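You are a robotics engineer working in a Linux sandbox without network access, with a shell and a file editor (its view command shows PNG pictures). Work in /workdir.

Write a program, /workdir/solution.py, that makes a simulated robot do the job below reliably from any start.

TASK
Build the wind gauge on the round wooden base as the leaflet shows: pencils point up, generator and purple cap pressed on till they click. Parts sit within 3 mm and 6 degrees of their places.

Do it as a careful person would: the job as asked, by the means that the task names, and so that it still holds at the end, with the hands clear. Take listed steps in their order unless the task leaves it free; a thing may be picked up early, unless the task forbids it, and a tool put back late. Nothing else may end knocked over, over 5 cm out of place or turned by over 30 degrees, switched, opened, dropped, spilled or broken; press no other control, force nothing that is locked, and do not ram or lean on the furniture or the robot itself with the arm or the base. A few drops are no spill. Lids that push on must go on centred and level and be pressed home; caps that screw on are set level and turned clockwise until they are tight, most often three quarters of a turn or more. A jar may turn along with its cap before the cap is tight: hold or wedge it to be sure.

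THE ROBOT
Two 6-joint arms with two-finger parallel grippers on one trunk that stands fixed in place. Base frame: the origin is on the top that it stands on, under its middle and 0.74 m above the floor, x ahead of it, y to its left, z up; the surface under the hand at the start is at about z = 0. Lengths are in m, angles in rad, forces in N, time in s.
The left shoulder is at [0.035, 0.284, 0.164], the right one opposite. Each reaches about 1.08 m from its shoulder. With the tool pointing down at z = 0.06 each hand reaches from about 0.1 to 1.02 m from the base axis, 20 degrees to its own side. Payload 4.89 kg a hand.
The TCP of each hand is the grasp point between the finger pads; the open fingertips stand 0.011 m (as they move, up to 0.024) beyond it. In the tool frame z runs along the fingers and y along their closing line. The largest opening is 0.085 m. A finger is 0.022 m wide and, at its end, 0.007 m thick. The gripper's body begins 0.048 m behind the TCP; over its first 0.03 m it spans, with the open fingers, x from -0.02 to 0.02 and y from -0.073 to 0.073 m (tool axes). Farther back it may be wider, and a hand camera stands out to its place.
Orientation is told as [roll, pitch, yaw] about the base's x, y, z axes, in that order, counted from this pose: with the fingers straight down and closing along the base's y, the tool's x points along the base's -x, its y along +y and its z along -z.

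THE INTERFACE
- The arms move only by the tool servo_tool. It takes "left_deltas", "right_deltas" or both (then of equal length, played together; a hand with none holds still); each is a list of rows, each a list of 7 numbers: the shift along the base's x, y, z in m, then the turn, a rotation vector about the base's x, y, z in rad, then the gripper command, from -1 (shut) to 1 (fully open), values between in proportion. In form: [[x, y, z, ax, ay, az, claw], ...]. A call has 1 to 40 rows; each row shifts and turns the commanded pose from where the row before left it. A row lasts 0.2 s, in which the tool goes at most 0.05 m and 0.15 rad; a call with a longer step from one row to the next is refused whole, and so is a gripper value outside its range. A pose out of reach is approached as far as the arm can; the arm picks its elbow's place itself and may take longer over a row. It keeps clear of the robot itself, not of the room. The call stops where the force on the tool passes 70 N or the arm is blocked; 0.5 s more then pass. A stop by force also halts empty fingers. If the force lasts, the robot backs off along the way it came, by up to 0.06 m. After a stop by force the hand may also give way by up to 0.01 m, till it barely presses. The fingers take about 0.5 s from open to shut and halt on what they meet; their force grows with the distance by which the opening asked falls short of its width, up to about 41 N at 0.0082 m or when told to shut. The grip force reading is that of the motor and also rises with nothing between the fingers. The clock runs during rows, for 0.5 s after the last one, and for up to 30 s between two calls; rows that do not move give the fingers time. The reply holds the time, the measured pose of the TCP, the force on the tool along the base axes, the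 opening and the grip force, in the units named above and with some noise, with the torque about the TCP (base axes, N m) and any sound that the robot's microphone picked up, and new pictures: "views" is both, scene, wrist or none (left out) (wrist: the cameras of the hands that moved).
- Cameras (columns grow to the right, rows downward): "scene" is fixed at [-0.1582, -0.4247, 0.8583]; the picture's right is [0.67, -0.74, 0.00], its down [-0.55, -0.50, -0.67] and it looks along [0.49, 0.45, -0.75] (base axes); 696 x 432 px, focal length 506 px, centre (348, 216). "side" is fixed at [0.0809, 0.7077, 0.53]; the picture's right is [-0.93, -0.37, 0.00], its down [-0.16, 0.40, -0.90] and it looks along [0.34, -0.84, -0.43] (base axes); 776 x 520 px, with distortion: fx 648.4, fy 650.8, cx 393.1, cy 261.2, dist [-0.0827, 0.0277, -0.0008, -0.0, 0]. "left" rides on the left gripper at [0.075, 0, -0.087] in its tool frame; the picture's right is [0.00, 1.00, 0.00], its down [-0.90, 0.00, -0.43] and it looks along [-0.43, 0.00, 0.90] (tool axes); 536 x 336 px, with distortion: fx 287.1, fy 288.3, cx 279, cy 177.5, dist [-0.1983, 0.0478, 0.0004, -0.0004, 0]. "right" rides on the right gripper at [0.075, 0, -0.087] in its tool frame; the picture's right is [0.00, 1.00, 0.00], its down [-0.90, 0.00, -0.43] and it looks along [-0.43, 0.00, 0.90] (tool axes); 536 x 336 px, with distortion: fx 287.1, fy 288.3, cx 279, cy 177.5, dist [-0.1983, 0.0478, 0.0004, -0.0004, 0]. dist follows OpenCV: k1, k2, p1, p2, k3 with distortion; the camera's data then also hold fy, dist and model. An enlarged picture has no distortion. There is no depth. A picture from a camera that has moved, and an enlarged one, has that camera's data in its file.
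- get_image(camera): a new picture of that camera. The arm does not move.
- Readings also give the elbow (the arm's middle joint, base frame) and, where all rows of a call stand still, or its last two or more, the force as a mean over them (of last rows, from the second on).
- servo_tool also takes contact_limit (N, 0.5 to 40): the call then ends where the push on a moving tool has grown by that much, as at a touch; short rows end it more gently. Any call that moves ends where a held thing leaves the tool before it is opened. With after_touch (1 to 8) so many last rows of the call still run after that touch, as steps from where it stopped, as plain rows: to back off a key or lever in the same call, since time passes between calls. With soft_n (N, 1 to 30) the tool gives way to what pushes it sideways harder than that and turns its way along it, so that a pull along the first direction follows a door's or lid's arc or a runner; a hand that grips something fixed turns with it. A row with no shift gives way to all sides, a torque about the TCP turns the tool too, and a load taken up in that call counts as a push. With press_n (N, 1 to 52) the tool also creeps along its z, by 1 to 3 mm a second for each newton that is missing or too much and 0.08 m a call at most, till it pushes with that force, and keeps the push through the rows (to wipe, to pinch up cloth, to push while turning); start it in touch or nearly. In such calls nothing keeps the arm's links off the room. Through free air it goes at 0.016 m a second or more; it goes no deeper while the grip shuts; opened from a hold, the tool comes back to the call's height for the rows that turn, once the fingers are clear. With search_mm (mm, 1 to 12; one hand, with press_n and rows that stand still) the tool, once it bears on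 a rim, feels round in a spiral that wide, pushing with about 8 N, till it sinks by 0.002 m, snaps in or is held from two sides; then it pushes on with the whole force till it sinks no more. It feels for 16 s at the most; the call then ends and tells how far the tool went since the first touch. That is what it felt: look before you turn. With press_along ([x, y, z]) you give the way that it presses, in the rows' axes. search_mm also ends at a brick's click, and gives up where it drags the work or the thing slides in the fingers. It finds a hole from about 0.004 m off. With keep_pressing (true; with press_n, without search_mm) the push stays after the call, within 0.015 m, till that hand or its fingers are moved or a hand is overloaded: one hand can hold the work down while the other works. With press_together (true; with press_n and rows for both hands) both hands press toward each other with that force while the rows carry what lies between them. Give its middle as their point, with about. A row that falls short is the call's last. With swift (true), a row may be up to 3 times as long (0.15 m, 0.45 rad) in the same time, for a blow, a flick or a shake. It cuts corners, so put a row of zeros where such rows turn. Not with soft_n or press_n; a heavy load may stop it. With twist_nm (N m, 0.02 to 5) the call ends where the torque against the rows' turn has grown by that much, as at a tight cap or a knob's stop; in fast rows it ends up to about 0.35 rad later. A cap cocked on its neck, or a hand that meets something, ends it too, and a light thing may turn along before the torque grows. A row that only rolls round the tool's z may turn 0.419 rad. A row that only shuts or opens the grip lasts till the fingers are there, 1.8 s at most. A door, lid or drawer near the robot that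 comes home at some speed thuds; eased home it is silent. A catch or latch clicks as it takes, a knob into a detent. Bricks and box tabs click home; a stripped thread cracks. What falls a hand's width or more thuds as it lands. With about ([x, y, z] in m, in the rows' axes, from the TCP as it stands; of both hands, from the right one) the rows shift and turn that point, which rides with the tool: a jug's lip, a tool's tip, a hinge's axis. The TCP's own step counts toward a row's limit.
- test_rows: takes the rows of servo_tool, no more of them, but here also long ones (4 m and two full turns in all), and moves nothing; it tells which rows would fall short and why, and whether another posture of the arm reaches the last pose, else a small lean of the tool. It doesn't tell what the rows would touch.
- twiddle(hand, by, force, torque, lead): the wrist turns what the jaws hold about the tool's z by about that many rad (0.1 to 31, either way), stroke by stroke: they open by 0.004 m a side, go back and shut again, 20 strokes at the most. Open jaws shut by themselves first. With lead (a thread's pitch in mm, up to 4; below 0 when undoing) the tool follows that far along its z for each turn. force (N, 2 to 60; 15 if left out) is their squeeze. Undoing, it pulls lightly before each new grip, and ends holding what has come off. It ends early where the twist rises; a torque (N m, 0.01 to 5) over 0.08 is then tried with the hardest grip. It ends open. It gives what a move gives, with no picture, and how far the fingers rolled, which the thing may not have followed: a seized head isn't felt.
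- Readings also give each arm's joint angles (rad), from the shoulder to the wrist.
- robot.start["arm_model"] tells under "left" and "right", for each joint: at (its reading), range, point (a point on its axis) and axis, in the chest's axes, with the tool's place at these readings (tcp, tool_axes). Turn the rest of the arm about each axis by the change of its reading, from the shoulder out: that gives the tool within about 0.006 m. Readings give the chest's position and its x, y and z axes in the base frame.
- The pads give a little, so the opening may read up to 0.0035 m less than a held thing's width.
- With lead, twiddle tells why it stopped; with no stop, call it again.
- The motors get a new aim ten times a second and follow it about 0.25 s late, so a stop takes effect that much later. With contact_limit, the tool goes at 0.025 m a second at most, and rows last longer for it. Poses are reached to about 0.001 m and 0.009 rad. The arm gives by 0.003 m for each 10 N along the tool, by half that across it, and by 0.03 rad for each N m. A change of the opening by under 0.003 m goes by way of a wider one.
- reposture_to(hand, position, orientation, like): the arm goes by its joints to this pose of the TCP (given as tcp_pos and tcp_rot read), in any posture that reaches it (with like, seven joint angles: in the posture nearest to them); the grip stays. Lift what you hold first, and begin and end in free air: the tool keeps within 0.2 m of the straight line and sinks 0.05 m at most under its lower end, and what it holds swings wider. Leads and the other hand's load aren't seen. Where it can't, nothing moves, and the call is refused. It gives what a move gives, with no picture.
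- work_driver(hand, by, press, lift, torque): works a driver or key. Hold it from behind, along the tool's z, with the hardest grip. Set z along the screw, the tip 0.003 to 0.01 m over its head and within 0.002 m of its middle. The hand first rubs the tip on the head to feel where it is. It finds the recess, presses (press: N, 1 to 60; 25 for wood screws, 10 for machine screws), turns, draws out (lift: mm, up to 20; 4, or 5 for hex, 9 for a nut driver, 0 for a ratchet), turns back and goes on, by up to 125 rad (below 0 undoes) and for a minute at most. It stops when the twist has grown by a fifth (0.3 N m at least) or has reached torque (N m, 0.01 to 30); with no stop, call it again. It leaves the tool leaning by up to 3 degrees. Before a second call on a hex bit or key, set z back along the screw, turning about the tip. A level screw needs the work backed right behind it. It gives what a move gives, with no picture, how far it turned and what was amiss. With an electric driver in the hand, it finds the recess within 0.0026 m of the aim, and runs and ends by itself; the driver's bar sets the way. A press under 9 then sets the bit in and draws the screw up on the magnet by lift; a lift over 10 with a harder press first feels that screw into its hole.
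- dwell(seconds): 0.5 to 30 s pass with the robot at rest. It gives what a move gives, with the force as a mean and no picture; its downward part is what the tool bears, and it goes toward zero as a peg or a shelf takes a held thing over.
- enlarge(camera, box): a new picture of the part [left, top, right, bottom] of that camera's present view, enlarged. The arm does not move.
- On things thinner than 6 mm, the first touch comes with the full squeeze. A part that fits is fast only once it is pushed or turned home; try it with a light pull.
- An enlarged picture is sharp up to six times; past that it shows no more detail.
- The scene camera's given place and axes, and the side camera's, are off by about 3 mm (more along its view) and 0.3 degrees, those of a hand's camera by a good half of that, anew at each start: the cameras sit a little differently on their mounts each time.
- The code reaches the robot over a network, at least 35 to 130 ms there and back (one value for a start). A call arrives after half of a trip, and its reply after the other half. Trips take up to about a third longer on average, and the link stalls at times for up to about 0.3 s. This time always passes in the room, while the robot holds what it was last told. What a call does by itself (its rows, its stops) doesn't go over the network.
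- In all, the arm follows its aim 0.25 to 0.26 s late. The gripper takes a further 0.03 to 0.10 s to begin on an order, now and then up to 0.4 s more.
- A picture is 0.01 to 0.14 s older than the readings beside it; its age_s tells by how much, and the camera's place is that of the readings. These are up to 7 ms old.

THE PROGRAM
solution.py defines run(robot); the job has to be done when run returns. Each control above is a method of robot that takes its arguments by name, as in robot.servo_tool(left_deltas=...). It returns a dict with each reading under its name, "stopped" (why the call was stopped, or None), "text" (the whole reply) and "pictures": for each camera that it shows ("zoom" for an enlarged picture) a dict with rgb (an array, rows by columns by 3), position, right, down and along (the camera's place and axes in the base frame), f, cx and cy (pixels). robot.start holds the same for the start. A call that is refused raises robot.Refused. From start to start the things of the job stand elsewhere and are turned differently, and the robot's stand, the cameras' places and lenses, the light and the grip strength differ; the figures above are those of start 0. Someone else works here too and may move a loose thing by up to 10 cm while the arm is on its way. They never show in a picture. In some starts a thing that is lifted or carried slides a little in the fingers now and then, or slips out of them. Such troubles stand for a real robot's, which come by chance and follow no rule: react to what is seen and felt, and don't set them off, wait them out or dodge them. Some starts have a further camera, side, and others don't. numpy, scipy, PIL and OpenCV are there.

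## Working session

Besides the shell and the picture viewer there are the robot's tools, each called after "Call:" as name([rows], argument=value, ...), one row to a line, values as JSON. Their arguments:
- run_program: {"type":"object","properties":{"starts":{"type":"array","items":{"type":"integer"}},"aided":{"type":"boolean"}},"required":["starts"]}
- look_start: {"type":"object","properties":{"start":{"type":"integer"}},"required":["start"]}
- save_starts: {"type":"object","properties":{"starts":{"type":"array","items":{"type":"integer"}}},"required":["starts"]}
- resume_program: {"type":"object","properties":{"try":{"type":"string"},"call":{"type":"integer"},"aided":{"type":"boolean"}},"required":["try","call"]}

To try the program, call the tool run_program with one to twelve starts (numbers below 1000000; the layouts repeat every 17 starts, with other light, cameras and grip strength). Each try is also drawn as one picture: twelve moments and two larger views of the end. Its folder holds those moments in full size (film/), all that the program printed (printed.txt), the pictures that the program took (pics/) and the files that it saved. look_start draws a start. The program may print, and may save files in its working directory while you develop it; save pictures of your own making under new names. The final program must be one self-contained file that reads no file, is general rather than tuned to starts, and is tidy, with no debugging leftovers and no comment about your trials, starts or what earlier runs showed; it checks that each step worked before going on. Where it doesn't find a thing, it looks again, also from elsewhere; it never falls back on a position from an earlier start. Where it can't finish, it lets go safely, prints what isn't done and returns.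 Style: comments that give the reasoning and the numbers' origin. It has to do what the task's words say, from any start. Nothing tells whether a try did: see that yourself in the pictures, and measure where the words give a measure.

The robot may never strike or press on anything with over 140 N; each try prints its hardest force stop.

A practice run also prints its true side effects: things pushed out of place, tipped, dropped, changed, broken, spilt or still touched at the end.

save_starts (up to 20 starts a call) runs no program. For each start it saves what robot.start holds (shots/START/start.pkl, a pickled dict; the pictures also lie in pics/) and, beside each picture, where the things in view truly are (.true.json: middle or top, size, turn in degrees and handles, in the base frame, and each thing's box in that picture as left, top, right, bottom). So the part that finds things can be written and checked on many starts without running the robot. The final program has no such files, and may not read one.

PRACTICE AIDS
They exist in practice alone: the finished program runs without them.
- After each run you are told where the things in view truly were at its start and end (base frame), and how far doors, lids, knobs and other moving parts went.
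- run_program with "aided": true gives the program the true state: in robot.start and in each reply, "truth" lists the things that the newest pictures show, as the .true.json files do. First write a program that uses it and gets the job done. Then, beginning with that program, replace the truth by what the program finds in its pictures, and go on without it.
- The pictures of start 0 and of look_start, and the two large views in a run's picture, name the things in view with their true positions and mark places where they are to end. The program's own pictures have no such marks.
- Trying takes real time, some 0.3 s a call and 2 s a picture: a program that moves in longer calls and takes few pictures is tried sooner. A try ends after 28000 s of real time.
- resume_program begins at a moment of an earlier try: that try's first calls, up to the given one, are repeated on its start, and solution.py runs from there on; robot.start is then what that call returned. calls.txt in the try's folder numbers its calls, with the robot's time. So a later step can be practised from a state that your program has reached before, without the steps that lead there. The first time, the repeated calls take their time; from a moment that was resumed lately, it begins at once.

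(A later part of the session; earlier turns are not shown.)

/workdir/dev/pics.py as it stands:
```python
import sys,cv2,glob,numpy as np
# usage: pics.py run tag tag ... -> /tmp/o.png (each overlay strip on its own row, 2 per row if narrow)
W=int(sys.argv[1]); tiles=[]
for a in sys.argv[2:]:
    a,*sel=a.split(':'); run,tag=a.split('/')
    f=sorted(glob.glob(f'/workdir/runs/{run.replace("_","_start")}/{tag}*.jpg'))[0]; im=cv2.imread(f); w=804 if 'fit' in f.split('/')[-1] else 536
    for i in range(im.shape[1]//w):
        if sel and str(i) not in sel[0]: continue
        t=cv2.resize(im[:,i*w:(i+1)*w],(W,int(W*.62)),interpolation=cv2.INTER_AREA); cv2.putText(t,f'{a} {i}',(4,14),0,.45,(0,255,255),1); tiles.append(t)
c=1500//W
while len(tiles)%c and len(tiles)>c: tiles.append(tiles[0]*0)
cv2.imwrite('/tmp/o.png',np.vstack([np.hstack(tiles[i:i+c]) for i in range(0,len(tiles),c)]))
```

```bash
cd /workdir && sed -n 614,830p runs/030_start51/log.txt | grep -v TEXT | cut -c1-210
```

```text
===== scoop 2 call 577 pics 170 real 1875 in calls 1379
 > scan
 > scan
 > inspect
   #578 t1165.1 r 29r d[-86.24 -30.62 -98.84] c0.04 {} -> [ 249.1 -119.5   98.3] F[0.28, -0.14, -0.31] op43.9 
   rec580_146_white at[ 212.08 -120.39   15.64] tilt88 ev246 like[0.88] err0.7 t1.9
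   #582 t1171.2 l 11r d[-37.56 106.45 -39.79] c0.04 {} -> [205.5  84.2 182.4] F[-0.2, 0.28, -0.26] op44.3 
   #583 t1175.6 r 19r d[-57.09  -0.19   6.52] c0.04 {} -> [ 191.4 -120.3  106.4] F[-0.19, -0.15, 0.31] op43.9 
   rec585_147_white at[ 212.04 -120.57   15.79] tilt88 ev426 like[0.8  0.87] err0.5 t4.5
 plan 6.3 2.6s
     left w34 lean45 az154 tip[50.27  3.53 -3.12] gap4 so0.06 c0.8+2.5
     left w34 lean52 az113 tip[50.27  3.53 -3.12] gap4 so0.04 c3.0+2.5
 > pick
   #587 t1185.7 r 11r d[-122.25  -15.7   135.25] c0.04 {} -> [  67.7 -136.9  241.6] F[-0.06, -0.5, 0.41] op43.9 
   #588 t1191.5 l 26r d[  53.74 -246.76  -94.43] c0.04 {} -> [ 260.9 -161.8   87.9] F[-0.01, 0.3, -0.57] op44.3 
   fit590_148_scoop moved[ 0.18 -0.02 -0.19  0.13 -0.07  0.04] at[ 177.6  -122.94    7.63] tilt88.5 sc[0.77 0.8  0.83]
 > close_on
   #591 t1195.7 l 7r d[-14.65  15.61 -21.29] c-0.01 {'soft_n': 30, 'contact_limit': 5} -> [ 246.  -146.3   66.5] F[0.0, 0.2, 0.3] op42.2 
   #592 t1198.1 l 9r d[-12.86  16.83 -21.08] c-0.01 {'soft_n': 30, 'contact_limit': 5} -> [ 233.6 -130.2   46.3] F[0.4, 0.9, -0.3] op42.2 
   #593 t1199.5 l 3r d[0. 0. 0.] c-0.36 {} -> [ 234.  -130.    46.8] F[0.18, -1.29, 1.67] op33.4 
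   #594 t1201.1 l 5r d[ 0.  0. 12.] c-0.36 {'soft_n': 30, 'contact_limit': 5} -> [ 233.4 -129.3   57.5] F[1.2, -1.1, 0.1] op32.3 
   #595 t1203.3 l 8r d[ 0.  0. 65.] c-0.36 {'soft_n': 30} -> [ 233.9 -129.3  123. ] F[-0.5, 0.9, 0.3] op32.3 
 > bring
   #596 t1209.4 l 27r d[175.13 102.14  88.74] c-0.36 {} -> [408.6 -27.2 212.5] F[0.28, -0.19, -0.4] op32.3 
   #597 t1212.0 l 10r d[  0.62   0.79 -42.75] c-0.36 {'soft_n': 30, 'contact_limit': 5} -> [408.9 -26.4 170. ] F[0.4, 0.4, -0.2] op32.3 
 > take_aim
   #600 t1219.1 r 23r d[311.96  25.51  15.55] c0.04 {} -> [ 383.4 -110.3  255.8] F[0.53, -0.06, 0.14] op43.9 
   fit603_149_scoop moved[-1.1  -1.23 -3.77  3.14 -3.54  1.11] at[342.24 -44.59 154.16] tilt5.3 sc[0.62 0.9 ]
   fit603_150_hub moved[-0.24 -0.18  0.4   0.45  0.04  0.17] at[335.24 -42.88 119.74] tilt1.5 sc[0.77 0.78]
 > insert
   #604 t1224.3 l 6r d[  2.27   0.54 -11.03] c-0.36 {'soft_n': 30, 'contact_limit': 5} -> [411.9 -25.4 159.3] F[-0.2, -0.2, -0.6] op32.3 
   #605 t1225.3 l 2r d[-0.63 -0.46 -0.22] c-0.36 {'press_n': 1} -> [410.7 -26.  158.2] F[-0.5, -0.3, 0.2] op32.3 
   #606 t1226.3 l 2r d[ 0.57  0.17 -0.19] c-0.36 {'press_n': 1} -> [411.9 -25.9 157.5] F[0.0, 0.1, 0.2] op32.3 
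   #607 t1227.3 l 2r d[-0.63  0.07  0.39] c-0.36 {'press_n': 1} -> [411.7 -25.8 157.5] F[0.6, 0.5, -0.2] op32.3 
   #608 t1229.1 l 6r d[ 0.    0.02 -0.6 ] c-0.36 {'press_n': 4} -> [411.  -26.1 150.6] F[-0.3, -0.5, 0.0] op32.3 
   #609 t1230.9 l 6r d[ 0.    0.02 -0.6 ] c-0.36 {'press_n': 4} -> [411.2 -25.8 143.5] F[-0.9, 0.4, 0.5] op32.3 
   #610 t1232.7 l 6r d[ 0.    0.02 -0.6 ] c-0.36 {'press_n': 4} -> [411.5 -25.2 137.7] F[0.2, 0.0, 0.9] op28.0 
   #611 t1234.1 l 3r d[0. 0. 0.] c-0.01 {} -> [411.5 -25.2 137.7] F[0.23, -0.12, 0.31] op42.8 
  SETBACK the scoop slipped out of the left hand
 > scan
   #612 t1237.1 l 11r d[ 61.95 195.53  64.09] c0.04 {} -> [472.  169.2 202.1] F[0.09, 0.29, 0.37] op43.3 
   #613 t1238.7 r 5r d[ 77.48  42.46 -11.05] c0.04 {} -> [459.7 -68.  243.6] F[0.42, 0.6, 0.15] op43.9 
   rec616_151_white at[380.62 -51.16 118.77] tilt29 ev65 like[0.7] err9.2 t3.7
   rec616_152_metal at[391.51 -46.55 114.57] tilt144 ev-15 like[0.15] err57.2 t1.2
   rec616_153_black at[386.63 -84.15 111.46] tilt75 ev23 like[0.58] err315.0 t0.9
   rec617_154_white at[ 503.99 -222.33   35.59] tilt6 ev-71 like[0.06] err82.4 t2.7
   rec617_155_metal at[ 479.07 -191.94   16.93] tilt86 ev-57 like[0.1] err181.0 t1.0
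   rec617_156_black at[ 483.45 -199.36   25.64] tilt103 ev-38 like[0.] err364.4 t1.2
 > scan
 > scan
 > inspect
   #618 t1251.2 r 25r d[-25.66 -35.13 -80.47] c0.04 {} -> [ 434.  -102.5  164.5] F[0.11, -0.13, 0.37] op43.9 
   rec620_157_white at[378.78 -49.99 117.3 ] tilt27 ev19 like[0.43] err9.9 t2.2
   #622 t1258.6 l 17r d[-100.48 -182.64   -3.47] c0.04 {} -> [372.5 -12.8 197.9] F[-0.57, -0.15, -0.02] op43.3 
   rec624_158_white at[378.05 -49.37 118.54] tilt22 ev113 like[0.67 0.51] err8.5 t3.6
 plan 5.1 0.7s
     right w34 lean28 az-86 tip[49.46 -0.   -3.9 ] gap4 so0.04 c0.4+2.3
     right w34 lean47 az-78 tip[49.46 -0.   -3.9 ] gap4 so0.04 c2.5+2.3
 > pick
   #626 t1267.8 l 14r d[-168.06   98.45  -15.09] c0.04 {} -> [206.3  85.9 183. ] F[-0.37, 0.55, -0.26] op43.3 
   #627 t1273.2 r 24r d[-16.02  72.83  11.97] c0.04 {} -> [416.8 -29.6 176.4] F[0.09, -0.07, -0.28] op43.9 
   fit629_159_scoop moved[ 0.07  0.39 -0.08  0.63 -0.12 -0.13] at[345.67 -42.88 105.14] tilt22.4 sc[0.59 0.64 0.58]
 > close_on
   #630 t1277.1 r 4r d[-2.82 -2.93 -8.7 ] c-0.01 {'soft_n': 30, 'contact_limit': 5} -> [414.1 -32.7 167.7] F[0.2, 0.9, 0.1] op41.3 
   #631 t1279.5 r 9r d[-11.99  -6.65 -26.57] c-0.01 {'soft_n': 30, 'contact_limit': 5} -> [402.5 -38.6 143.6] F[0.2, 0.4, 1.7] op42.2 stopped in row 9 (right hand): the force on the tool changed by as much as w
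   #632 t1281.3 r 6r d[19.77 11.52 44.46] c-0.01 {'soft_n': 30} -> [423.  -27.2 188. ] F[-0.2, 0.1, 0.1] op41.6 
  SETBACK the fingers met something on the way to the scoop
 > scan
 > scan
 > inspect
   #633 t1286.3 r 19r d[ -6.49 -71.21  -6.49] c0.04 {} -> [415.8 -99.5 180.8] F[-0.17, -0.18, -0.17] op44.0 
   rec635_160_white at[377.93 -49.86 118.21] tilt23 ev48 like[0.52] err8.8 t1.2
   #637 t1292.3 r 11r d[ -17.44 -186.7     2.11] c0.04 {} -> [ 398.8 -284.9  183.6] F[0.18, -0.6, 0.09] op44.0 
   #638 t1295.2 l 11r d[168.12 -96.86  16.  ] c0.04 {} -> [374.4 -10.2 197.7] F[0.73, -0.6, 0.17] op43.3 
   rec640_161_white at[377.99 -49.27 117.69] tilt24 ev134 like[0.8 0.5] err9.4 t3.1
 plan 5.5 1.2s
     left w34 lean25 az-86 tip[49.46 -0.   -3.9 ] gap4 so0.04 c0.5+2.3
     left w34 lean47 az-78 tip[49.46 -0.   -3.9 ] gap4 so0.04 c2.8+2.3
 > pick
   #642 t1305.3 l 20r d[ 41.59 -22.44 -19.84] c0.04 {} -> [416.5 -32.7 178.8] F[0.33, 0.18, -0.12] op43.3 
   fit644_162_scoop moved[ 0.13  0.17 -0.07 -0.25 -0.13 -0.54] at[346.05 -42.47 103.69] tilt24.3 sc[0.54 0.75 0.51]
 > close_on
   #645 t1308.7 l 5r d[-4.13 -1.94 -9.99] c-0.01 {'soft_n': 30, 'contact_limit': 5} -> [412.7 -34.5 168.9] F[-0.4, -0.3, -0.1] op42.6 
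   #646 t1311.1 l 9r d[-11.35  -5.94 -27.38] c-0.01 {'soft_n': 30, 'contact_limit': 5} -> [402.2 -39.8 144.7] F[0.5, 0.1, 1.0] op42.6 stopped in row 9 (left hand): the force on the tool changed by as much as wa
   #647 t1312.9 l 6r d[18.38  9.66 45.49] c-0.01 {'soft_n': 30} -> [420.9 -29.9 189.9] F[0.9, -1.1, 0.9] op42.6 
  SETBACK the fingers met something on the way to the scoop
 > scan
 > scan
 > inspect
   #648 t1315.2 l 6r d[88.52 35.48 11.29] c0.04 {} -> [510.3   5.2 201.8] F[0.54, 0.27, 0.01] op44.1 
   #649 t1318.8 r 15r d[-20.46 192.68  12.31] c0.04 {} -> [378.2 -93.  195.1] F[-0.13, 0.29, 0.5] op44.0 
   rec651_163_white at[377.62 -49.67 117.58] tilt23 ev24 like[0.44] err9.4 t1.3
   #653 t1329.5 r 33r d[-2.34  4.82  2.85] c0.04 {} -> [375.  -87.9 197.9] F[-0.19, 0.0, -0.23] op44.0 
   rec655_164_white at[377.62 -49.93 117.98] tilt23 ev104 like[0.81 0.44] err9.0 t4.5
   rec657_165_white at[ 447.61 -112.97   36.61] tilt121 ev39 like[0.47] err47.6 t4.8
   rec657_166_metal at[ 431.86 -114.61   55.52] tilt155 ev21 like[0.55] err137.5 t2.0
   rec657_167_black at[ 432.94 -112.05   40.67] tilt101 ev11 like[0.44] err330.8 t0.8
 plan 5.6 1.3s
     right w34 lean26 az92 tip[49.46 -0.   -3.9 ] gap4 so0.04 c0.6+2.3
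     right w34 lean47 az102 tip[49.46 -0.   -3.9 ] gap4 so0.04 c2.7+2.3
 > pick
   #658 t1341.0 l 12r d[ 13.65 280.7   -0.01] c0.04 {} -> [523.  287.1 200.8] F[-0.32, 0.55, -0.13] op44.1 
   #659 t1344.8 r 16r d[ 42.29  54.09 -20.72] c0.04 {} -> [418.4 -33.  178.7] F[0.55, 0.33, -0.34] op44.0 
   fit661_168_scoop moved[ 0.65 -0.42 -0.72 -1.14 -0.9  -0.2 ] at[346.28 -42.62 103.69] tilt24.1 sc[0.5  0.79 0.41]
 > close_on
   #662 t1348.3 r 5r d[ -5.35  -1.95 -10.43] c-0.01 {'soft_n': 30, 'contact_limit': 5} -> [412.3 -34.9 168.6] F[-0.7, 0.6, 0.2] op41.9 
   #663 t1350.7 r 9r d[-10.57  -6.42 -27.27] c-0.01 {'soft_n': 30, 'contact_limit': 5} -> [403.2 -40.5 144.1] F[0.6, 0.4, 1.7] op41.9 stopped in row 9 (right hand): the force on the tool changed by as much as w
   #664 t1352.7 r 7r d[18.87 10.61 45.07] c-0.01 {'soft_n': 30} -> [421.6 -29.8 189.5] F[0.5, 0.7, -0.2] op41.9 
  SETBACK the fingers met something on the way to the scoop
 > scan
 > scan
 > inspect
   #665 t1360.7 r 34r d[ -4.99 -69.31  -8.69] c0.04 {} -> [416.7 -98.7 180.3] F[0.18, -0.35, -0.05] op44.1 
   rec667_169_white at[377.38 -51.37 117.9 ] tilt24 ev49 like[0.52] err9.2 t4.6
   #669 t1371.2 r 31r d[-41.19   9.18  18.37] c0.04 {} -> [376.2 -89.9 198.8] F[0.05, 0.12, -0.16] op44.1 
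   rec671_170_white at[377.87 -49.82 117.24] tilt25 ev124 like[0.81 0.49] err9.8 t7.4
   rec673_171_white at[437.18  10.92  51.49] tilt113 ev-57 like[0.02 0.2 ] err113.6 t1.1
   rec673_172_metal at[435.2   12.71  48.15] tilt127 ev-59 like[0.18 0.03] err136.9 t0.9
   rec673_173_black at[410.66 -18.67  20.28] tilt116 ev-69 like[0. 0.] err350.0 t0.6
 plan 6.3 2.0s
     right w34 lean39 az-106 tip[50.05  4.27 -3.33] gap4 so0.04 c0.6+2.1
     right w34 lean54 az-112 tip[50.05  4.27 -3.33] gap4 so0.04 c3.7+2.1
 > pick
   #674 t1386.9 r 32r d[ 33.97  12.22 -28.26] c0.04 {} -> [410.2 -77.5 170. ] F[-0.12, 0.06, -0.6] op44.1 
   fit676_174_scoop moved[-0.22  0.02  0.11 -0.33  0.19 -0.28] at[346.29 -41.56 102.67] tilt25.1 sc[0.53 0.8  0.49]
 > close_on
   #677 t1390.3 r 4r d[-2.84  5.53 -7.3 ] c-0.01 {'soft_n': 30, 'contact_limit': 5} -> [407.6 -72.6 162.2] F[-0.7, -0.5, -1.0] op41.9 
   #678 t1392.6 r 9r d[ -8.2   17.46 -22.92] c-0.01 {'soft_n': 30, 'contact_limit': 5} -> [401.  -56.4 143.8] F[-0.3, 0.0, 0.4] op41.9 stopped in row 9 (right hand): the force on the tool changed by as much as 
   #679 t1394.6 r 7r d[ 13.27 -28.06  39.2 ] c-0.01 {'soft_n': 30} -> [414.  -84.5 182.8] F[-0.2, -0.5, -0.3] op41.9 
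  SETBACK the fingers met something on the way to the scoop
 > scan
 > scan
 > inspect
   #680 t1398.1 r 11r d[-35.83  -8.01  12.52] c0.04 {} -> [378.6 -92.6 195. ] F[0.19, -0.03, -0.04] op44.1 
   rec682_175_white at[377.9  -48.52 118.46] tilt23 ev22 like[0.44] err8.6 t3.3
   #684 t1408.7 r 33r d[-3.09  5.25  4.27] c0.04 {} -> [374.3 -87.1 199.1] F[-0.14, 0.08, -0.1] op44.1 
   rec686_176_white at[378.44 -46.79 117.57] tilt25 ev116 like[0.82 0.45] err9.6 t8.8
 plan 6.5 1.1s
     left w34 lean28 az86 tip[49.46  3.   -3.9 ] gap4 so0.04 c1.1+2.3
     left w34 lean48 az80 tip[49.46  3.   -3.9 ] gap4 so0.04 c3.1+2.3
 > pick
   #688 t1418.6 r 13r d[-169.86    1.15  -16.29] c0.04 {} -> [206.1 -85.9 183.9] F[-0.49, -0.29, 0.22] op44.1 
   #689 t1426.7 l 37r d[-107.16 -343.93  -24.57] c0.04 {} -> [415.9 -58.5 175.5] F[-0.17, -0.23, -0.27] op44.1 
   fit691_177_scoop moved[ 0.56 -0.19 -1.52 -2.44 -2.   -1.85] at[346.72 -42.2  101.82] tilt26.3 sc[0.61 0.75 0.45]
 > close_on
   #692 t1430.1 l 5r d[-5.73  4.64 -6.84] c-0.01 {'soft_n': 30, 'contact_limit': 5} -> [410.1 -53.6 168.2] F[0.1, -0.2, -0.4] op42.5 
   #693 t1432.3 l 9r d[ -9.69   7.91 -26.73] c-0.01 {'soft_n': 30, 'contact_limit': 5} -> [401.4 -46.8 146.3] F[0.6, -0.3, 0.6] op42.5 stopped in row 9 (left hand): the force on the tool changed by as much as w
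   #694 t1434.2 l 6r d[ 16.28 -13.44  45.32] c-0.01 {'soft_n': 30} -> [418.5 -61.  191.1] F[-0.6, -0.3, -0.9] op42.5 
  SETBACK the fingers met something on the way to the scoop
 > scan
 > scan
 > inspect
   #695 t1436.5 r 6r d[-63.61 -62.11  57.75] c0.04 {} -> [ 142.4 -147.3  242.5] F[-0.55, -0.61, -0.18] op44.1 
   #696 t1443.1 l 30r d[ -3.83 -36.28 -10.03] c0.04 {} -> [414.5 -96.9 181.6] F[-0.07, -0.36, -0.13] op44.4 
   rec698_178_white at[377.95 -47.15 118.3 ] tilt21 ev20 like[0.42] err8.7 t1.3
   #700 t1449.7 l 13r d[ 94.92 102.48  19.59] c0.04 {} -> [509.    4.8 202.1] F[-0.05, 0.01, 0.25] op44.4 
   #701 t1452.5 r 11r d[232.99  61.55 -43.76] c0.04 {} -> [374.6 -86.3 199.3] F[0.64, -0.11, -0.14] op44.1 
   rec703_179_white at[377.9  -47.2  118.29] tilt22 ev106 like[0.85 0.4 ] err8.8 t7.3
   rec705_180_white at[454.68 -73.15  57.58] tilt89 ev-68 like[0.11 0.01] err91.5 t1.3
   rec705_181_metal at[439.08 -65.84  43.29] tilt135 ev-46 like[0.27 0.04] err132.9 t0.6
   rec705_182_black at[407.91 -81.17  34.82] tilt65 ev43 like[0.8  0.16] err318.1 t1.9
 plan 7.0 2.3s
     left w34 lean29 az-95 tip[49.46  3.   -3.9 ] gap4 so0.04 c1.5+2.3
     left w34 lean48 az-100 tip[49.46  3.   -3.9 ] gap4 so0.04 c3.3+2.3
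 > pick
   #706 t1465.5 r 13r d[-170.06    0.35  -16.59] c0.04 {} -> [204.8 -86.2 180.8] F[-0.51, 0.1, -0.28] op44.1 
   #707 t1468.3 l 11r d[-91.61 -60.97 -26.15] c0.04 {} -> [416.  -54.4 175.2] F[-0.64, -0.04, -0.06] op44.4 
   fit709_183_scoop moved[-0.02  0.14 -0.08  0.17  0.06 -0.16] at[345.18 -42.35 104.94] tilt22.3 sc[0.56 0.85 0.42]
 > close_on
   #710 t1471.8 l 4r d[-2.73  0.7  -8.12] c-0.01 {'soft_n': 30, 'contact_limit': 5} -> [412.8 -54.4 167.2] F[-0.5, -0.4, 0.1] op42.4 
   #711 t1474.1 l 9r d[-11.22   8.96 -26.54] c-0.01 {'soft_n': 30, 'contact_limit': 5} -> [403.5 -45.8 143.9] F[0.1, 0.0, 0.6] op42.4 stopped in row 9 (left hand): the force on the tool changed by as much as wa
   #712 t1476.1 l 7r d[ 19.65 -13.75  43.87] c-0.01 {'soft_n': 30} -> [422.7 -60.  187.2] F[0.4, 0.5, -0.1] op42.4 
  SETBACK the fingers met something on the way to the scoop
 > scan
 > scan
 > inspect
   #713 t1478.5 r 6r d[-62.61 -61.91  60.85] c0.04 {} -> [ 140.3 -148.6  239.6] F[-0.43, -0.47, 0.0] op44.1 
   #714 t1481.9 l 14r d[ -8.75 -37.03  -4.82] c0.04 {} -> [414.9 -96.4 182.2] F[-0.24, -0.02, -0.04] op44.5 
   rec716_184_white at[378.37 -47.2  118.4 ] tilt22 ev22 like[0.43] err8.7 t1.3
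   #718 t1488.5 l 13r d[ 94.52 101.88  19.09] c0.04 {} -> [508.4   6.6 202.2] F[-0.06, 0.18, 0.26] op44.5 
   #719 t1491.3 r 11r d[235.21  63.52 -40.67] c0.04 {} -> [377.3 -83.7 199.5] F[0.61, 0.1, -0.07] op44.1 
   rec721_185_white at[377.35 -46.39 119.94] tilt16 ev119 like[0.88 0.45] err7.1 t7.4
 plan 7.0 1.4s
     right w34 lean40 az108 tip[49.91 -1.38 -3.47] gap4 so0.04 c1.6+2.1
     right w34 lean52 az113 tip[49.91 -1.38 -3.47] gap4 so0.04 c3.3+2.1
 > pick
   #723 t1501.0 l 12r d[ 15.55 279.4   -0.41] c0.04 {} -> [523.8 285.4 201.1] F[-0.36, 0.29, -0.05] op44.5 
   #724 t1505.0 r 17r d[ 40.94  72.59 -30.21] c0.04 {} -> [419.  -13.2 171.4] F[0.07, 0.39, -0.02] op44.1 
   fit726_186_scoop moved[ 0.31  0.03  0.4   0.14 -0.31 -0.03] at[343.65 -42.36 110.6 ] tilt16.7 sc[0.56 0.82 0.37]
 > close_on
   #727 t1508.5 r 5r d[-4.82 -2.86 -8.84] c-0.01 {'soft_n': 30, 'contact_limit': 5} -> [414.  -16.2 162.7] F[0.0, -0.3, 0.3] op42.1 
   #728 t1510.9 r 9r d[-12.01 -14.57 -23.17] c-0.01 {'soft_n': 30, 'contact_limit': 5} -> [402.1 -29.8 139.9] F[0.4, -0.5, 0.7] op42.1 
   #729 t1512.3 r 3r d[0. 0. 0.] c-0.36 {} -> [402.9 -30.3 141. ] F[1.47, 0.89, 5.04] op31.3 
   #730 t1513.9 r 5r d[ 0.  0. 12.] c-0.36 {'soft_n': 30, 'contact_limit': 5} -> [401.5 -30.4 151.3] F[0.6, -0.1, 0.3] op31.3 
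   #731 t1516.5 r 10r d[ 0.  0. 80.] c-0.36 {'soft_n': 30} -> [402.4 -30.4 231.6] F[0.2, 0.9, -0.4] op31.3 
 > bring
   #732 t1519.0 r 9r d[  6.37  -2.85 -19.56] c-0.36 {} -> [409.3 -32.9 211.4] F[-0.09, -0.24, -0.36] op31.3 
   #733 t1521.6 r 10r d[ -0.38   0.73 -41.35] c-0.36 {'soft_n': 30, 'contact_limit': 5} -> [408.9 -31.9 170.4] F[-0.1, -0.6, -0.4] op31.3 
 > take_aim
   #736 t1530.1 l 30r d[-198.42 -273.1    57.92] c0.04 {} -> [324.6  11.2 258.1] F[0.74, -0.47, -0.08] op44.5 
   fit739_187_scoop moved[-1.14 -5.57 -3.14 -0.25 -1.34  2.18] at[342.3  -48.83 155.09] tilt1.9 sc[0.54 0.27]
 > take_aim
   #742 t1536.1 l 3r d[0.98 1.   0.92] c0.04 {} -> [326.6  11.8 259.1] F[-0.23, -0.05, -0.02] op44.5 
   fit745_188_scoop moved[-1.55 -3.36 -2.64  0.89 -0.71 -0.24] at[341.89 -46.62 155.59] tilt2.3 sc[0.52 0.22]
 > take_aim
   #748 t1541.9 l 3r d[-1.12  0.4   0.02] c0.04 {} -> [325.1  12.3 259.2] F[-0.11, 0.01, 0.12] op44.5 
   fit751_189_scoop moved[-1.19 -5.62 -3.3  -0.7  -1.55  2.09] at[342.25 -48.88 154.93] tilt1.9 sc[0.51 0.28]
  SETBACK the scoop does not go in
   #752 t1547.0 r 7r d[ 0.  0. 50.] c-0.36 {'soft_n': 30} -> [408.8 -32.1 220.5] F[0.0, 0.1, -0.2] op31.3 
 > put_down
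   #753 t1550.8 l 12r d[-255.95  123.4   -17.55] c0.04 {} -> [ 70.4 135.1 241.6] F[-0.46, 0.62, 0.1] op44.5 
```

```bash
cd /workdir && cat src/50_rig.py
```

```text
# --------------------------------------------------------------------------------------------
# Moving the arms

def other(hand):
    return HANDS[hand == "left"]


def line(start, end, step=0.01):
    """Poses along the straight way from start to end, without the start."""
    way = difference(start, end)
    count = int(np.ceil(max(length(way[:3]) / step, length(way[3:]) / (4 * step), 1e-6)))
    return [moved(start, way * i / count) for i in range(1, count + 1)]


def sweep(start, end):
    """Postures on the straight way between two."""
    return np.linspace(start, end, int(effort(end - start) / 0.018) + 2)


def effort(changes):
    """Roughly how far the hand goes for changes of the joints: each counts by its lever."""
    return length(changes * np.array([0.6, 0.6, 0.5, 0.3, 0.25, 0.1]))


class Rig:
    """Both arms with their readings, their paths through the room and their cameras."""
    MARGIN = 0.02  # kept on the way, since the arms lag and cut corners
    LEAST = 0.004  # kept where they stop
    IDLE_OPENING = 0.044  # the widest that the balls round a hand take in

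    def __init__(self, robot, world):
        self.robot, self.world, self.reading = robot, world, robot.start
        self.arms = {hand: Arm(robot.start, hand) for hand in HANDS}
        self.claws = dict.fromkeys(HANDS, 2 * self.IDLE_OPENING / FULL_OPENING - 1)
        self.loads = dict.fromkeys(HANDS)  # (thing, its pose in the tool frame)
        self.mounts = {hand: inverse(self.pose(hand)) @ camera_frame(robot.start["pictures"][hand])
                       for hand in HANDS}
        self.mount_errors = {hand: np.eye(4) for hand in HANDS}
        self.clicks = 0  # heard so far
        self.tried = {hand: [] for hand in HANDS}  # the postures planned for the present step so far
        self.random = np.random.default_rng(0)

    # Readings

    def pose(self, hand):
        axes = Rotation.from_euler("xyz", self.reading[hand + "_tcp_rot"]).as_matrix()
        return frame(axes @ TOOL_DOWN, self.reading[hand + "_tcp_pos"])

    def posture(self, hand):
        return np.delete(self.reading[hand + "_joint angles"], 2)

    def opening(self, hand):
        return self.reading[hand + "_opening"]

    def outline(self, hand):
        """What of an arm can hide things: its hand's pose and opening, and the balls round its links."""
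        centres, radii = self.arms[hand].balls(self.posture(hand))
        return self.pose(hand), self.opening(hand), centres[0, Arm.LINKS], radii[Arm.LINKS]

    def listen(self, reply):
        self.clicks += "snap" in str(reply.get("heard"))
        return reply

    def note(self, reading):
        """Keep a reading; what the hands hold goes along with them."""
        self.reading = self.listen(reading)
        for hand, load in self.loads.items():
            if load:
                load[0].pose = self.pose(hand) @ load[1]

    def rest(self):
        self.note(self.robot.dwell(seconds=0.5))

    def check_load(self, hand):
        """Fingers that come to the opening asked of them have lost their part."""
        empty = self.opening(hand) < (self.claws[hand] + 1) / 2 * FULL_OPENING + 1.5 * MM
        if self.loads[hand] and (empty or "left the tool" in str(self.reading.get("stopped"))):
            (part, _), self.loads[hand] = self.loads[hand], None
            if not self.loads[other(hand)]:
                self.world.forget(part)
            self.set_fingers(hand, min(self.opening(hand) + 0.014, self.IDLE_OPENING))  # it may still lie between them
            raise Setback(f"the {part.kind.name} slipped out of the {hand} hand")

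    # Plain moves

    def play(self, hand, poses, pause=0, **options):
        """Take a hand through the poses, a row for each. Tells why it stopped early, if it did."""
        poses = [self.pose(hand), *poses]
        steps = [difference(*pair) for pair in zip(poses, poses[1:])] + [np.zeros(6)] * pause
        rows = [[*map(float, step), self.claws[hand]] for step in steps]
        for first in range(0, len(rows), 40):
            self.note(self.robot.servo_tool(**{hand + "_deltas": rows[first:first + 40]}, **options))
            self.check_load(hand)
            if self.reading["stopped"] or "out of reach" in self.reading["text"]:
                return self.reading["stopped"] or "out of reach"
        return None

    def glide(self, hand, pose, step=0.01, wait=0, **options):
        """A straight move, by so much a row, after some rows at rest.

        With soft_n the arm lands within 0.3 mm, against 1 mm without; at 30 N it never gives way.
        """
        now = self.pose(hand)
        return self.play(hand, [now] * wait + line(now, pose, step), pause=1, soft_n=30, **options)

    def feel_to(self, hand, pose, step=0.004, wait=0):
        """A slow straight move that ends at a touch. Tells whether it got there."""
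        return not self.glide(hand, pose, step, wait, contact_limit=5)

    def trim(self, hand, pose, way, point, tolerance):
        """Bring a hand onto the line through a pose, until a point that rides with it is within tolerance.

        Rows that press land within 0.1 mm sideways; at 1 N the hand creeps on by 0.3 mm a row.
        """
        for _ in range(3):
            now = self.pose(hand)
            miss = carry(now @ inverse(pose), point) - point
            if length(np.cross(miss, way)) < tolerance and length(difference(now, pose)[3:]) < 0.6 * DEG:
                break
            self.play(hand, line(now, moved(pose, way * (miss @ way))), pause=1,
                      press_n=1, press_along=list(map(float, way)))

    def press(self, hand, way, force, most):
        """Push along a way with a force until the hand sinks no more, or has sunk by the most."""
        start, sunk = self.pose(hand)[:3, 3], [-1.0, 0.0]
        while sunk[-2] + 0.3 * MM < sunk[-1] < most:
            # The rows move a little, for only then does a call end at a slip.
            poses = [moved(self.pose(hand), way * row * 0.1 * MM) for row in range(1, 7)]
            stopped = self.play(hand, poses, press_n=force, press_along=list(map(float, way)))
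            sunk.append(most if stopped else (self.pose(hand)[:3, 3] - start) @ way)

    def withdraw(self, hand, way, least=0.02):
        """Move straight along a way, at least so far, until the arm is in the clear."""
        poses = [moved(self.pose(hand), way * (least + more)) for more in np.arange(8) * 0.015]
        gaps = self.clearance(hand, self.arms[hand].joints(poses), self.obstacles(), self.posture(other(hand)))
        return self.glide(hand, poses[np.argmax(np.minimum(gaps, 3 * self.LEAST))])

    def order_fingers(self, hand, opening):
        """Set the opening that the next rows ask for."""
        self.claws[hand] = float(np.clip(2 * opening / FULL_OPENING - 1, -1, 1))

    def set_fingers(self, hand, opening):
        self.order_fingers(hand, opening)
        self.play(hand, [], pause=3)

    def squeeze(self, hand, width):
        """Close on a part of that width, with 20 to 35 N.

        Fingers that were told to shut would, after a slip, snap onto what the part was to go over.
        """
        self.set_fingers(hand, max(width - 7 * MM, width / 2) if width > 6 * MM else 0)

    # Clearance

    def balls(self, hand, postures):
        """The balls round an arm and round what it holds."""
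        centres, radii = self.arms[hand].bulk(postures)
        if not self.loads[hand]:
            return centres, radii
        thing, held = self.loads[hand]
        middles = self.arms[hand].tool(postures) @ np.r_[carry(held, thing.shape.middle), 1]
        return (np.concatenate([centres, middles[:, None, :3]], 1),
                np.r_[radii, length(thing.shape.half)])

    def obstacles(self, without=()):
        held = [load[0] for load in self.loads.values() if load]
        return Boxes(self.world.boxes([*held, *without]))

    def clearance(self, hand, postures, obstacles, beside=None, at_work=False):
        """For each posture, the least gap to the room, the arm itself and the other arm.

        Unless postures of the other arm are given beside, only its base counts. A hand at work
        is checked against the room more finely elsewhere.
        """
        postures = np.reshape(postures, (-1, 6))
        gaps = np.full(len(postures), -1.0)
        valid = ~np.isnan(postures[:, 0])
        if valid.any():
            centres, radii = self.balls(hand, postures[valid])
            bare = len(Arm.BULK)
            own = self.arms[hand].own_clearance(centres[:, :bare], radii[:bare])
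            # The shoulder has no choice but to swing a few millimetres over the bench's things.
            far, reach = centres[:, Arm.COLUMN.stop:], radii[Arm.COLUMN.stop:]
            room = np.minimum(obstacles.distance(far), far[..., 2] - MAT_TOP) - reach
            room[:, :Arm.SHOULDER_BALLS] += 2 * self.MARGIN
            if at_work:
                room = room[:, :bare + Arm.HAND.start - Arm.COLUMN.stop]
            near, sizes = self.balls(other(hand), self.posture(other(hand)) if beside is None else beside)
            part = Arm.COLUMN if beside is None else slice(None)
            between = ball_gap((centres, radii), pooled(near[:, part], sizes[part]))
            gaps[valid] = np.min([own, room.min(1), between], 0)
        return gaps

    def standoffs(self, hand, ways, obstacles):
        """For each way, given as poses back from a hold: the first that is in the clear, and a cost."""
        postures = self.arms[hand].joints(ways).reshape(*ways.shape[:2], 6)
        costs, found = self.strain(hand, postures[:, 0]), np.full(len(ways), -1)
        least = self.clearance(hand, postures[:, 0], obstacles, at_work=True)
        for index in range(1, ways.shape[1]):
            smooth = np.abs(postures[:, index] - postures[:, 0]).max(1) < 1
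            open_ = np.flatnonzero((found < 0) & (least > self.LEAST) & smooth)
            found[open_[self.clearance(hand, postures[open_, index], obstacles) > 2 * self.LEAST]] = index - 1
        return found, np.where(found >= 0, costs + 0.1 * found + 0.008 / np.maximum(least, 1e-6), np.inf)

    def strain(self, hand, postures):
        """A cost that grows as the joints near their limits, or a posture that has been tried already."""
        spare = np.minimum(postures - Arm.LIMITS[:, 0], Arm.LIMITS[:, 1] - postures)
        alike = sum(np.exp(-(effort(postures - tried) / 0.25) ** 2) for tried in self.tried[hand])
        return np.nan_to_num(np.sum(0.02 / (spare + 0.01), -1) + 1.5 * alike, nan=np.inf)

    def mark_tried(self, hand, pose):
        self.tried[hand].append(self.arms[hand].joints(pose)[0])

    def sight_gap(self, hand, postures, sights, part=slice(None)):
        """For each posture, how far an arm keeps from the lines of sight (eye, spot)."""
        if not len(sights):
            return np.ones(len(postures))
        points = np.concatenate([np.linspace(eye, spot, 10)[2:] for eye, spot in sights])
        centres, radii = self.arms[hand].balls(postures)
        return ball_gap((centres[:, part], radii[part]), (points[None], np.zeros(len(points))))

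    # Paths

    def route(self, hand, start, goal, beside, margin):
        """A clear path as a list of postures, or None. Trees of paths grow from both ends till they meet."""
        arm, obstacles, ends = self.arms[hand], self.obstacles(), np.array([start, goal])
        if self.clearance(hand, goal, obstacles, beside, at_work=True)[0] < 0:
            return None
        gaps = self.clearance(hand, ends, obstacles, beside)

        def advance(origin, target):
            """How far the straight way is clear. A tight end may be left or neared by degrees."""
            postures = sweep(origin, target)
            needed = np.min(gaps - 0.002 + 0.1 * effort(postures[:, None] - ends), 1, initial=margin)
            for first in range(1, len(postures), 16):
                some = slice(first, first + 16)
                blocked = self.clearance(hand, postures[some], obstacles, beside) < needed[some]
                if blocked.any():
                    return postures[max(first + np.argmax(blocked) - 2, 0)]
            return target

        def grow(tree, target):
            path = tree[np.argmin(effort([path[-1] for path in tree] - target))]
            tree.append([*path, advance(path[-1], target)])
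            return tree[-1]

        # The first targets are the other end and the ends lifted; then chance takes over.
        tools, trees = arm.tool(ends), ([[start]], [[goal]])
        targets = np.concatenate([ends[::-1]] + [arm.joints(lifted) for rise in (0.04, 0.1, 0.18)
                                                 for lifted in (shift(z=rise) @ tools, tools @ shift(z=-rise))])
        for count in range(400 if margin < self.MARGIN else 100):
            mine, theirs = trees[count % 2], trees[1 - count % 2]
            target = targets[count] if count < len(targets) else np.nan * start
            if np.isnan(target).any():
                target = self.random.normal(mine[self.random.integers(len(mine))][-1], 0.4)
            paths = [grow(mine, np.clip(target, *(Arm.LIMITS + (0.1, -0.1)).T))]
            paths.insert(1 - count % 2, grow(theirs, paths[0][-1]))
            if paths[0][-1] is paths[1][-1]:
                path, short = paths[0] + paths[1][-2::-1], [start]
                while path:  # skip the stops that aren't needed
                    skip = next((i for i in range(len(path) - 1, 0, -1) if advance(short[-1], path[i]) is path[i]), 0)
                    short, path = [*short, path[skip]], path[skip + 1:]
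                return short
        return None

    def follow(self, hand, path):
        """Drive along a path of postures, at up to 0.03 m and 0.12 rad a row."""
        arm, poses = self.arms[hand], []
        for start, end in zip(path, path[1:]):
            fine = arm.tool(np.linspace(start, end, 41))
            steps = np.array([difference(*pair) for pair in zip(fine, fine[1:])])
            rows = np.r_[0, np.cumsum(np.max([length(steps[:, :3]) / 0.03, length(steps[:, 3:]) / 0.12,
                                              np.full(40, np.abs(end - start).max() / 40 / 0.13)], 0))]
            # Two rows at rest in each corner let the lagging arm catch up.
            marks = np.r_[np.linspace(0, rows[-1], int(rows[-1]) + 2)[1:], rows[-1], rows[-1]]
            shares = np.interp(marks, rows, np.linspace(0, 1, 41))
            poses += list(arm.tool(start + shares[:, None] * (end - start)))
        stopped = self.play(hand, poses)
        miss = difference(self.pose(hand), poses[-1])
        if length(miss[:3]) > 0.012 or length(miss[3:]) > 0.06:
            raise Setback(f"the {hand} arm fell short of its goal: {stopped}")

    def retreats(self, hand, now):
        """Postures with the hand well above the bench and pointing down, nearest to a given one first."""
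        bends = (-0.6, 1.85), (-0.6, 2.25), (-0.3, 1.85), (-0.3, 2.25), (0, 1.6), (0, 1.95), (0.3, 1.3), (0.3, 1.6)
        postures = np.array([(pan * DEG, lift, elbow, lift + elbow, np.pi / 2, now[5])
                             for pan in range(-120, 76, 15) for lift, elbow in bends])
        gaps = self.clearance(hand, postures, self.obstacles())
        order = np.argsort(effort(postures - now) - 5 * np.minimum(gaps, 0.06))
        return postures[order[gaps[order] > self.MARGIN]]

    def aside(self, hand, busy, sights=()):
        """A posture that leaves room for the other arm's postures and its lines of sight, or None."""
        postures = np.r_[[self.posture(hand)], self.retreats(hand, self.posture(hand))]
        gaps = ball_gap(self.balls(hand, postures), pooled(*self.balls(other(hand), busy)))
        in_sight = self.sight_gap(hand, postures, sights) < 0.005
        for fit in (gaps > 1.5 * self.MARGIN) & ~in_sight, gaps > 1.5 * self.MARGIN, gaps > self.LEAST:
            if fit.any():
                return postures[np.argmax(fit)]
        return None

    def travel(self, goals, still=None):
        """Take both arms to their goal postures, one after the other. Tells whether there is a way."""
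        orders = [[(hand, goals[hand]) for hand in order] for order in (list(goals), list(goals)[::-1])]
        for (first, goal), then in list(orders):  # or one steps back while the other passes
            step_back = self.aside(first, sweep(self.posture(then[0]), then[1])[::4])
            if step_back is not None and first != still:
                orders.append([(first, step_back), then, (first, goal)])
        for margin, order in itertools.product((self.MARGIN, 2 * self.LEAST), orders):
            now, paths = {hand: self.posture(hand) for hand in HANDS}, []
            for hand, goal in order:
                if np.abs(goal - now[hand]).max() > 0.004:
                    paths.append((hand, self.route(hand, now[hand], goal, now[other(hand)], margin)))
                    if paths[-1][1] is None:
                        break
                    now[hand] = goal
            else:
                for hand, path in paths:
                    self.follow(hand, path)
                return True
        return False

    def try_to_go(self, hand, pose, later):
        """Take a hand to a pose, with the other arm out of the way of that and of the later poses."""
        postures = self.arms[hand].joints([pose, *later])
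        aside = None if np.isnan(postures).any() else self.aside(other(hand), postures)
        return aside is not None and self.travel({other(hand): aside, hand: postures[0]})

    def go(self, hand, pose, later=()):
        if not self.try_to_go(hand, pose, later):
            raise Setback(f"there is no clear way for the {hand} hand")

    def make_room(self, hand, postures):
        """Take the other arm aside, should it be in the way of an arm's postures."""
        idle = other(hand)
        if not self.clearance(idle, self.posture(idle), self.obstacles(), postures)[0] > self.LEAST:
            aside = self.aside(idle, postures)
            if aside is None or not self.travel({idle: aside, hand: self.posture(hand)}, hand):
                raise Setback(f"the {idle} arm cannot make room")

    # Cameras

    def aim(self, hand, spot, way, distance, roll):
        """The tool pose whose camera sees the spot from that way, above the open fingers' tips."""
        sight = self.mounts[hand][:3, :3] @ unit([0, -0.22, 1])
        axes = swing(-Z, -way) @ turn(Z, roll) @ swing(TOOL_DOWN @ sight, -Z) @ frame(TOOL_DOWN)
        return shift(*(spot + distance * way)) @ axes @ shift(*-self.mounts[hand][:3, 3])

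    def snap(self, hand, points=None):
        """An enlarged picture that takes in the points as far as the camera sees them, or all it sees."""
        lens = self.robot.start["pictures"][hand]
        low, high = np.zeros(2), np.array(lens["rgb"].shape[1::-1])
        if points is not None:
            pixels = lens_pixels(lens, carry(inverse(self.pose(hand) @ self.mounts[hand]), points))
            first, last = np.clip([pixels.min(0), pixels.max(0)], 0, high)
            half = np.maximum((last - first) / 2, high / 12)  # six times is the sharpest
            middle = np.clip((first + last) / 2, half, high - half)
            low, high = middle - half, middle + half
        reply = self.listen(self.robot.enlarge(camera=hand, box=[round(v) for v in (*low, *high)]))
        return View(reply["pictures"]["zoom"], hand, self.mounts[hand], self.mount_errors[hand], list(map(self.outline, HANDS)))
```

```bash
cd /workdir && python dev/pics.py 500 030_51/rec616_151 030_51/rec620_157 030_51/rec624_158 030_51/fit739_187 && ls runs/030_start51 | grep -E "^(rec|fit)(61|62|73|74|75|76)" | head -40
```

```text
fit629_159_scoop.jpg
fit629_159_scoop.pkl
fit739_187_scoop.jpg
fit739_187_scoop.pkl
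fit745_188_scoop.jpg
fit745_188_scoop.pkl
fit751_189_scoop.jpg
fit751_189_scoop.pkl
rec616_151_white.jpg
rec616_151_white.pkl
rec616_152_metal.jpg
rec616_152_metal.pkl
rec616_153_black.jpg
rec616_153_black.pkl
rec617_154_white.jpg
rec617_154_white.pkl
rec617_155_metal.jpg
rec617_155_metal.pkl
rec617_156_black.jpg
rec617_156_black.pkl
rec620_157_white.jpg
rec620_157_white.pkl
rec624_158_white.jpg
rec624_158_white.pkl
rec762_190_white.jpg
rec762_190_white.pkl
rec764_191_yellow.jpg
rec764_191_yellow.pkl
rec765_192_yellow.jpg
rec765_192_yellow.pkl
rec768_193_white.jpg
rec768_193_white.pkl
```

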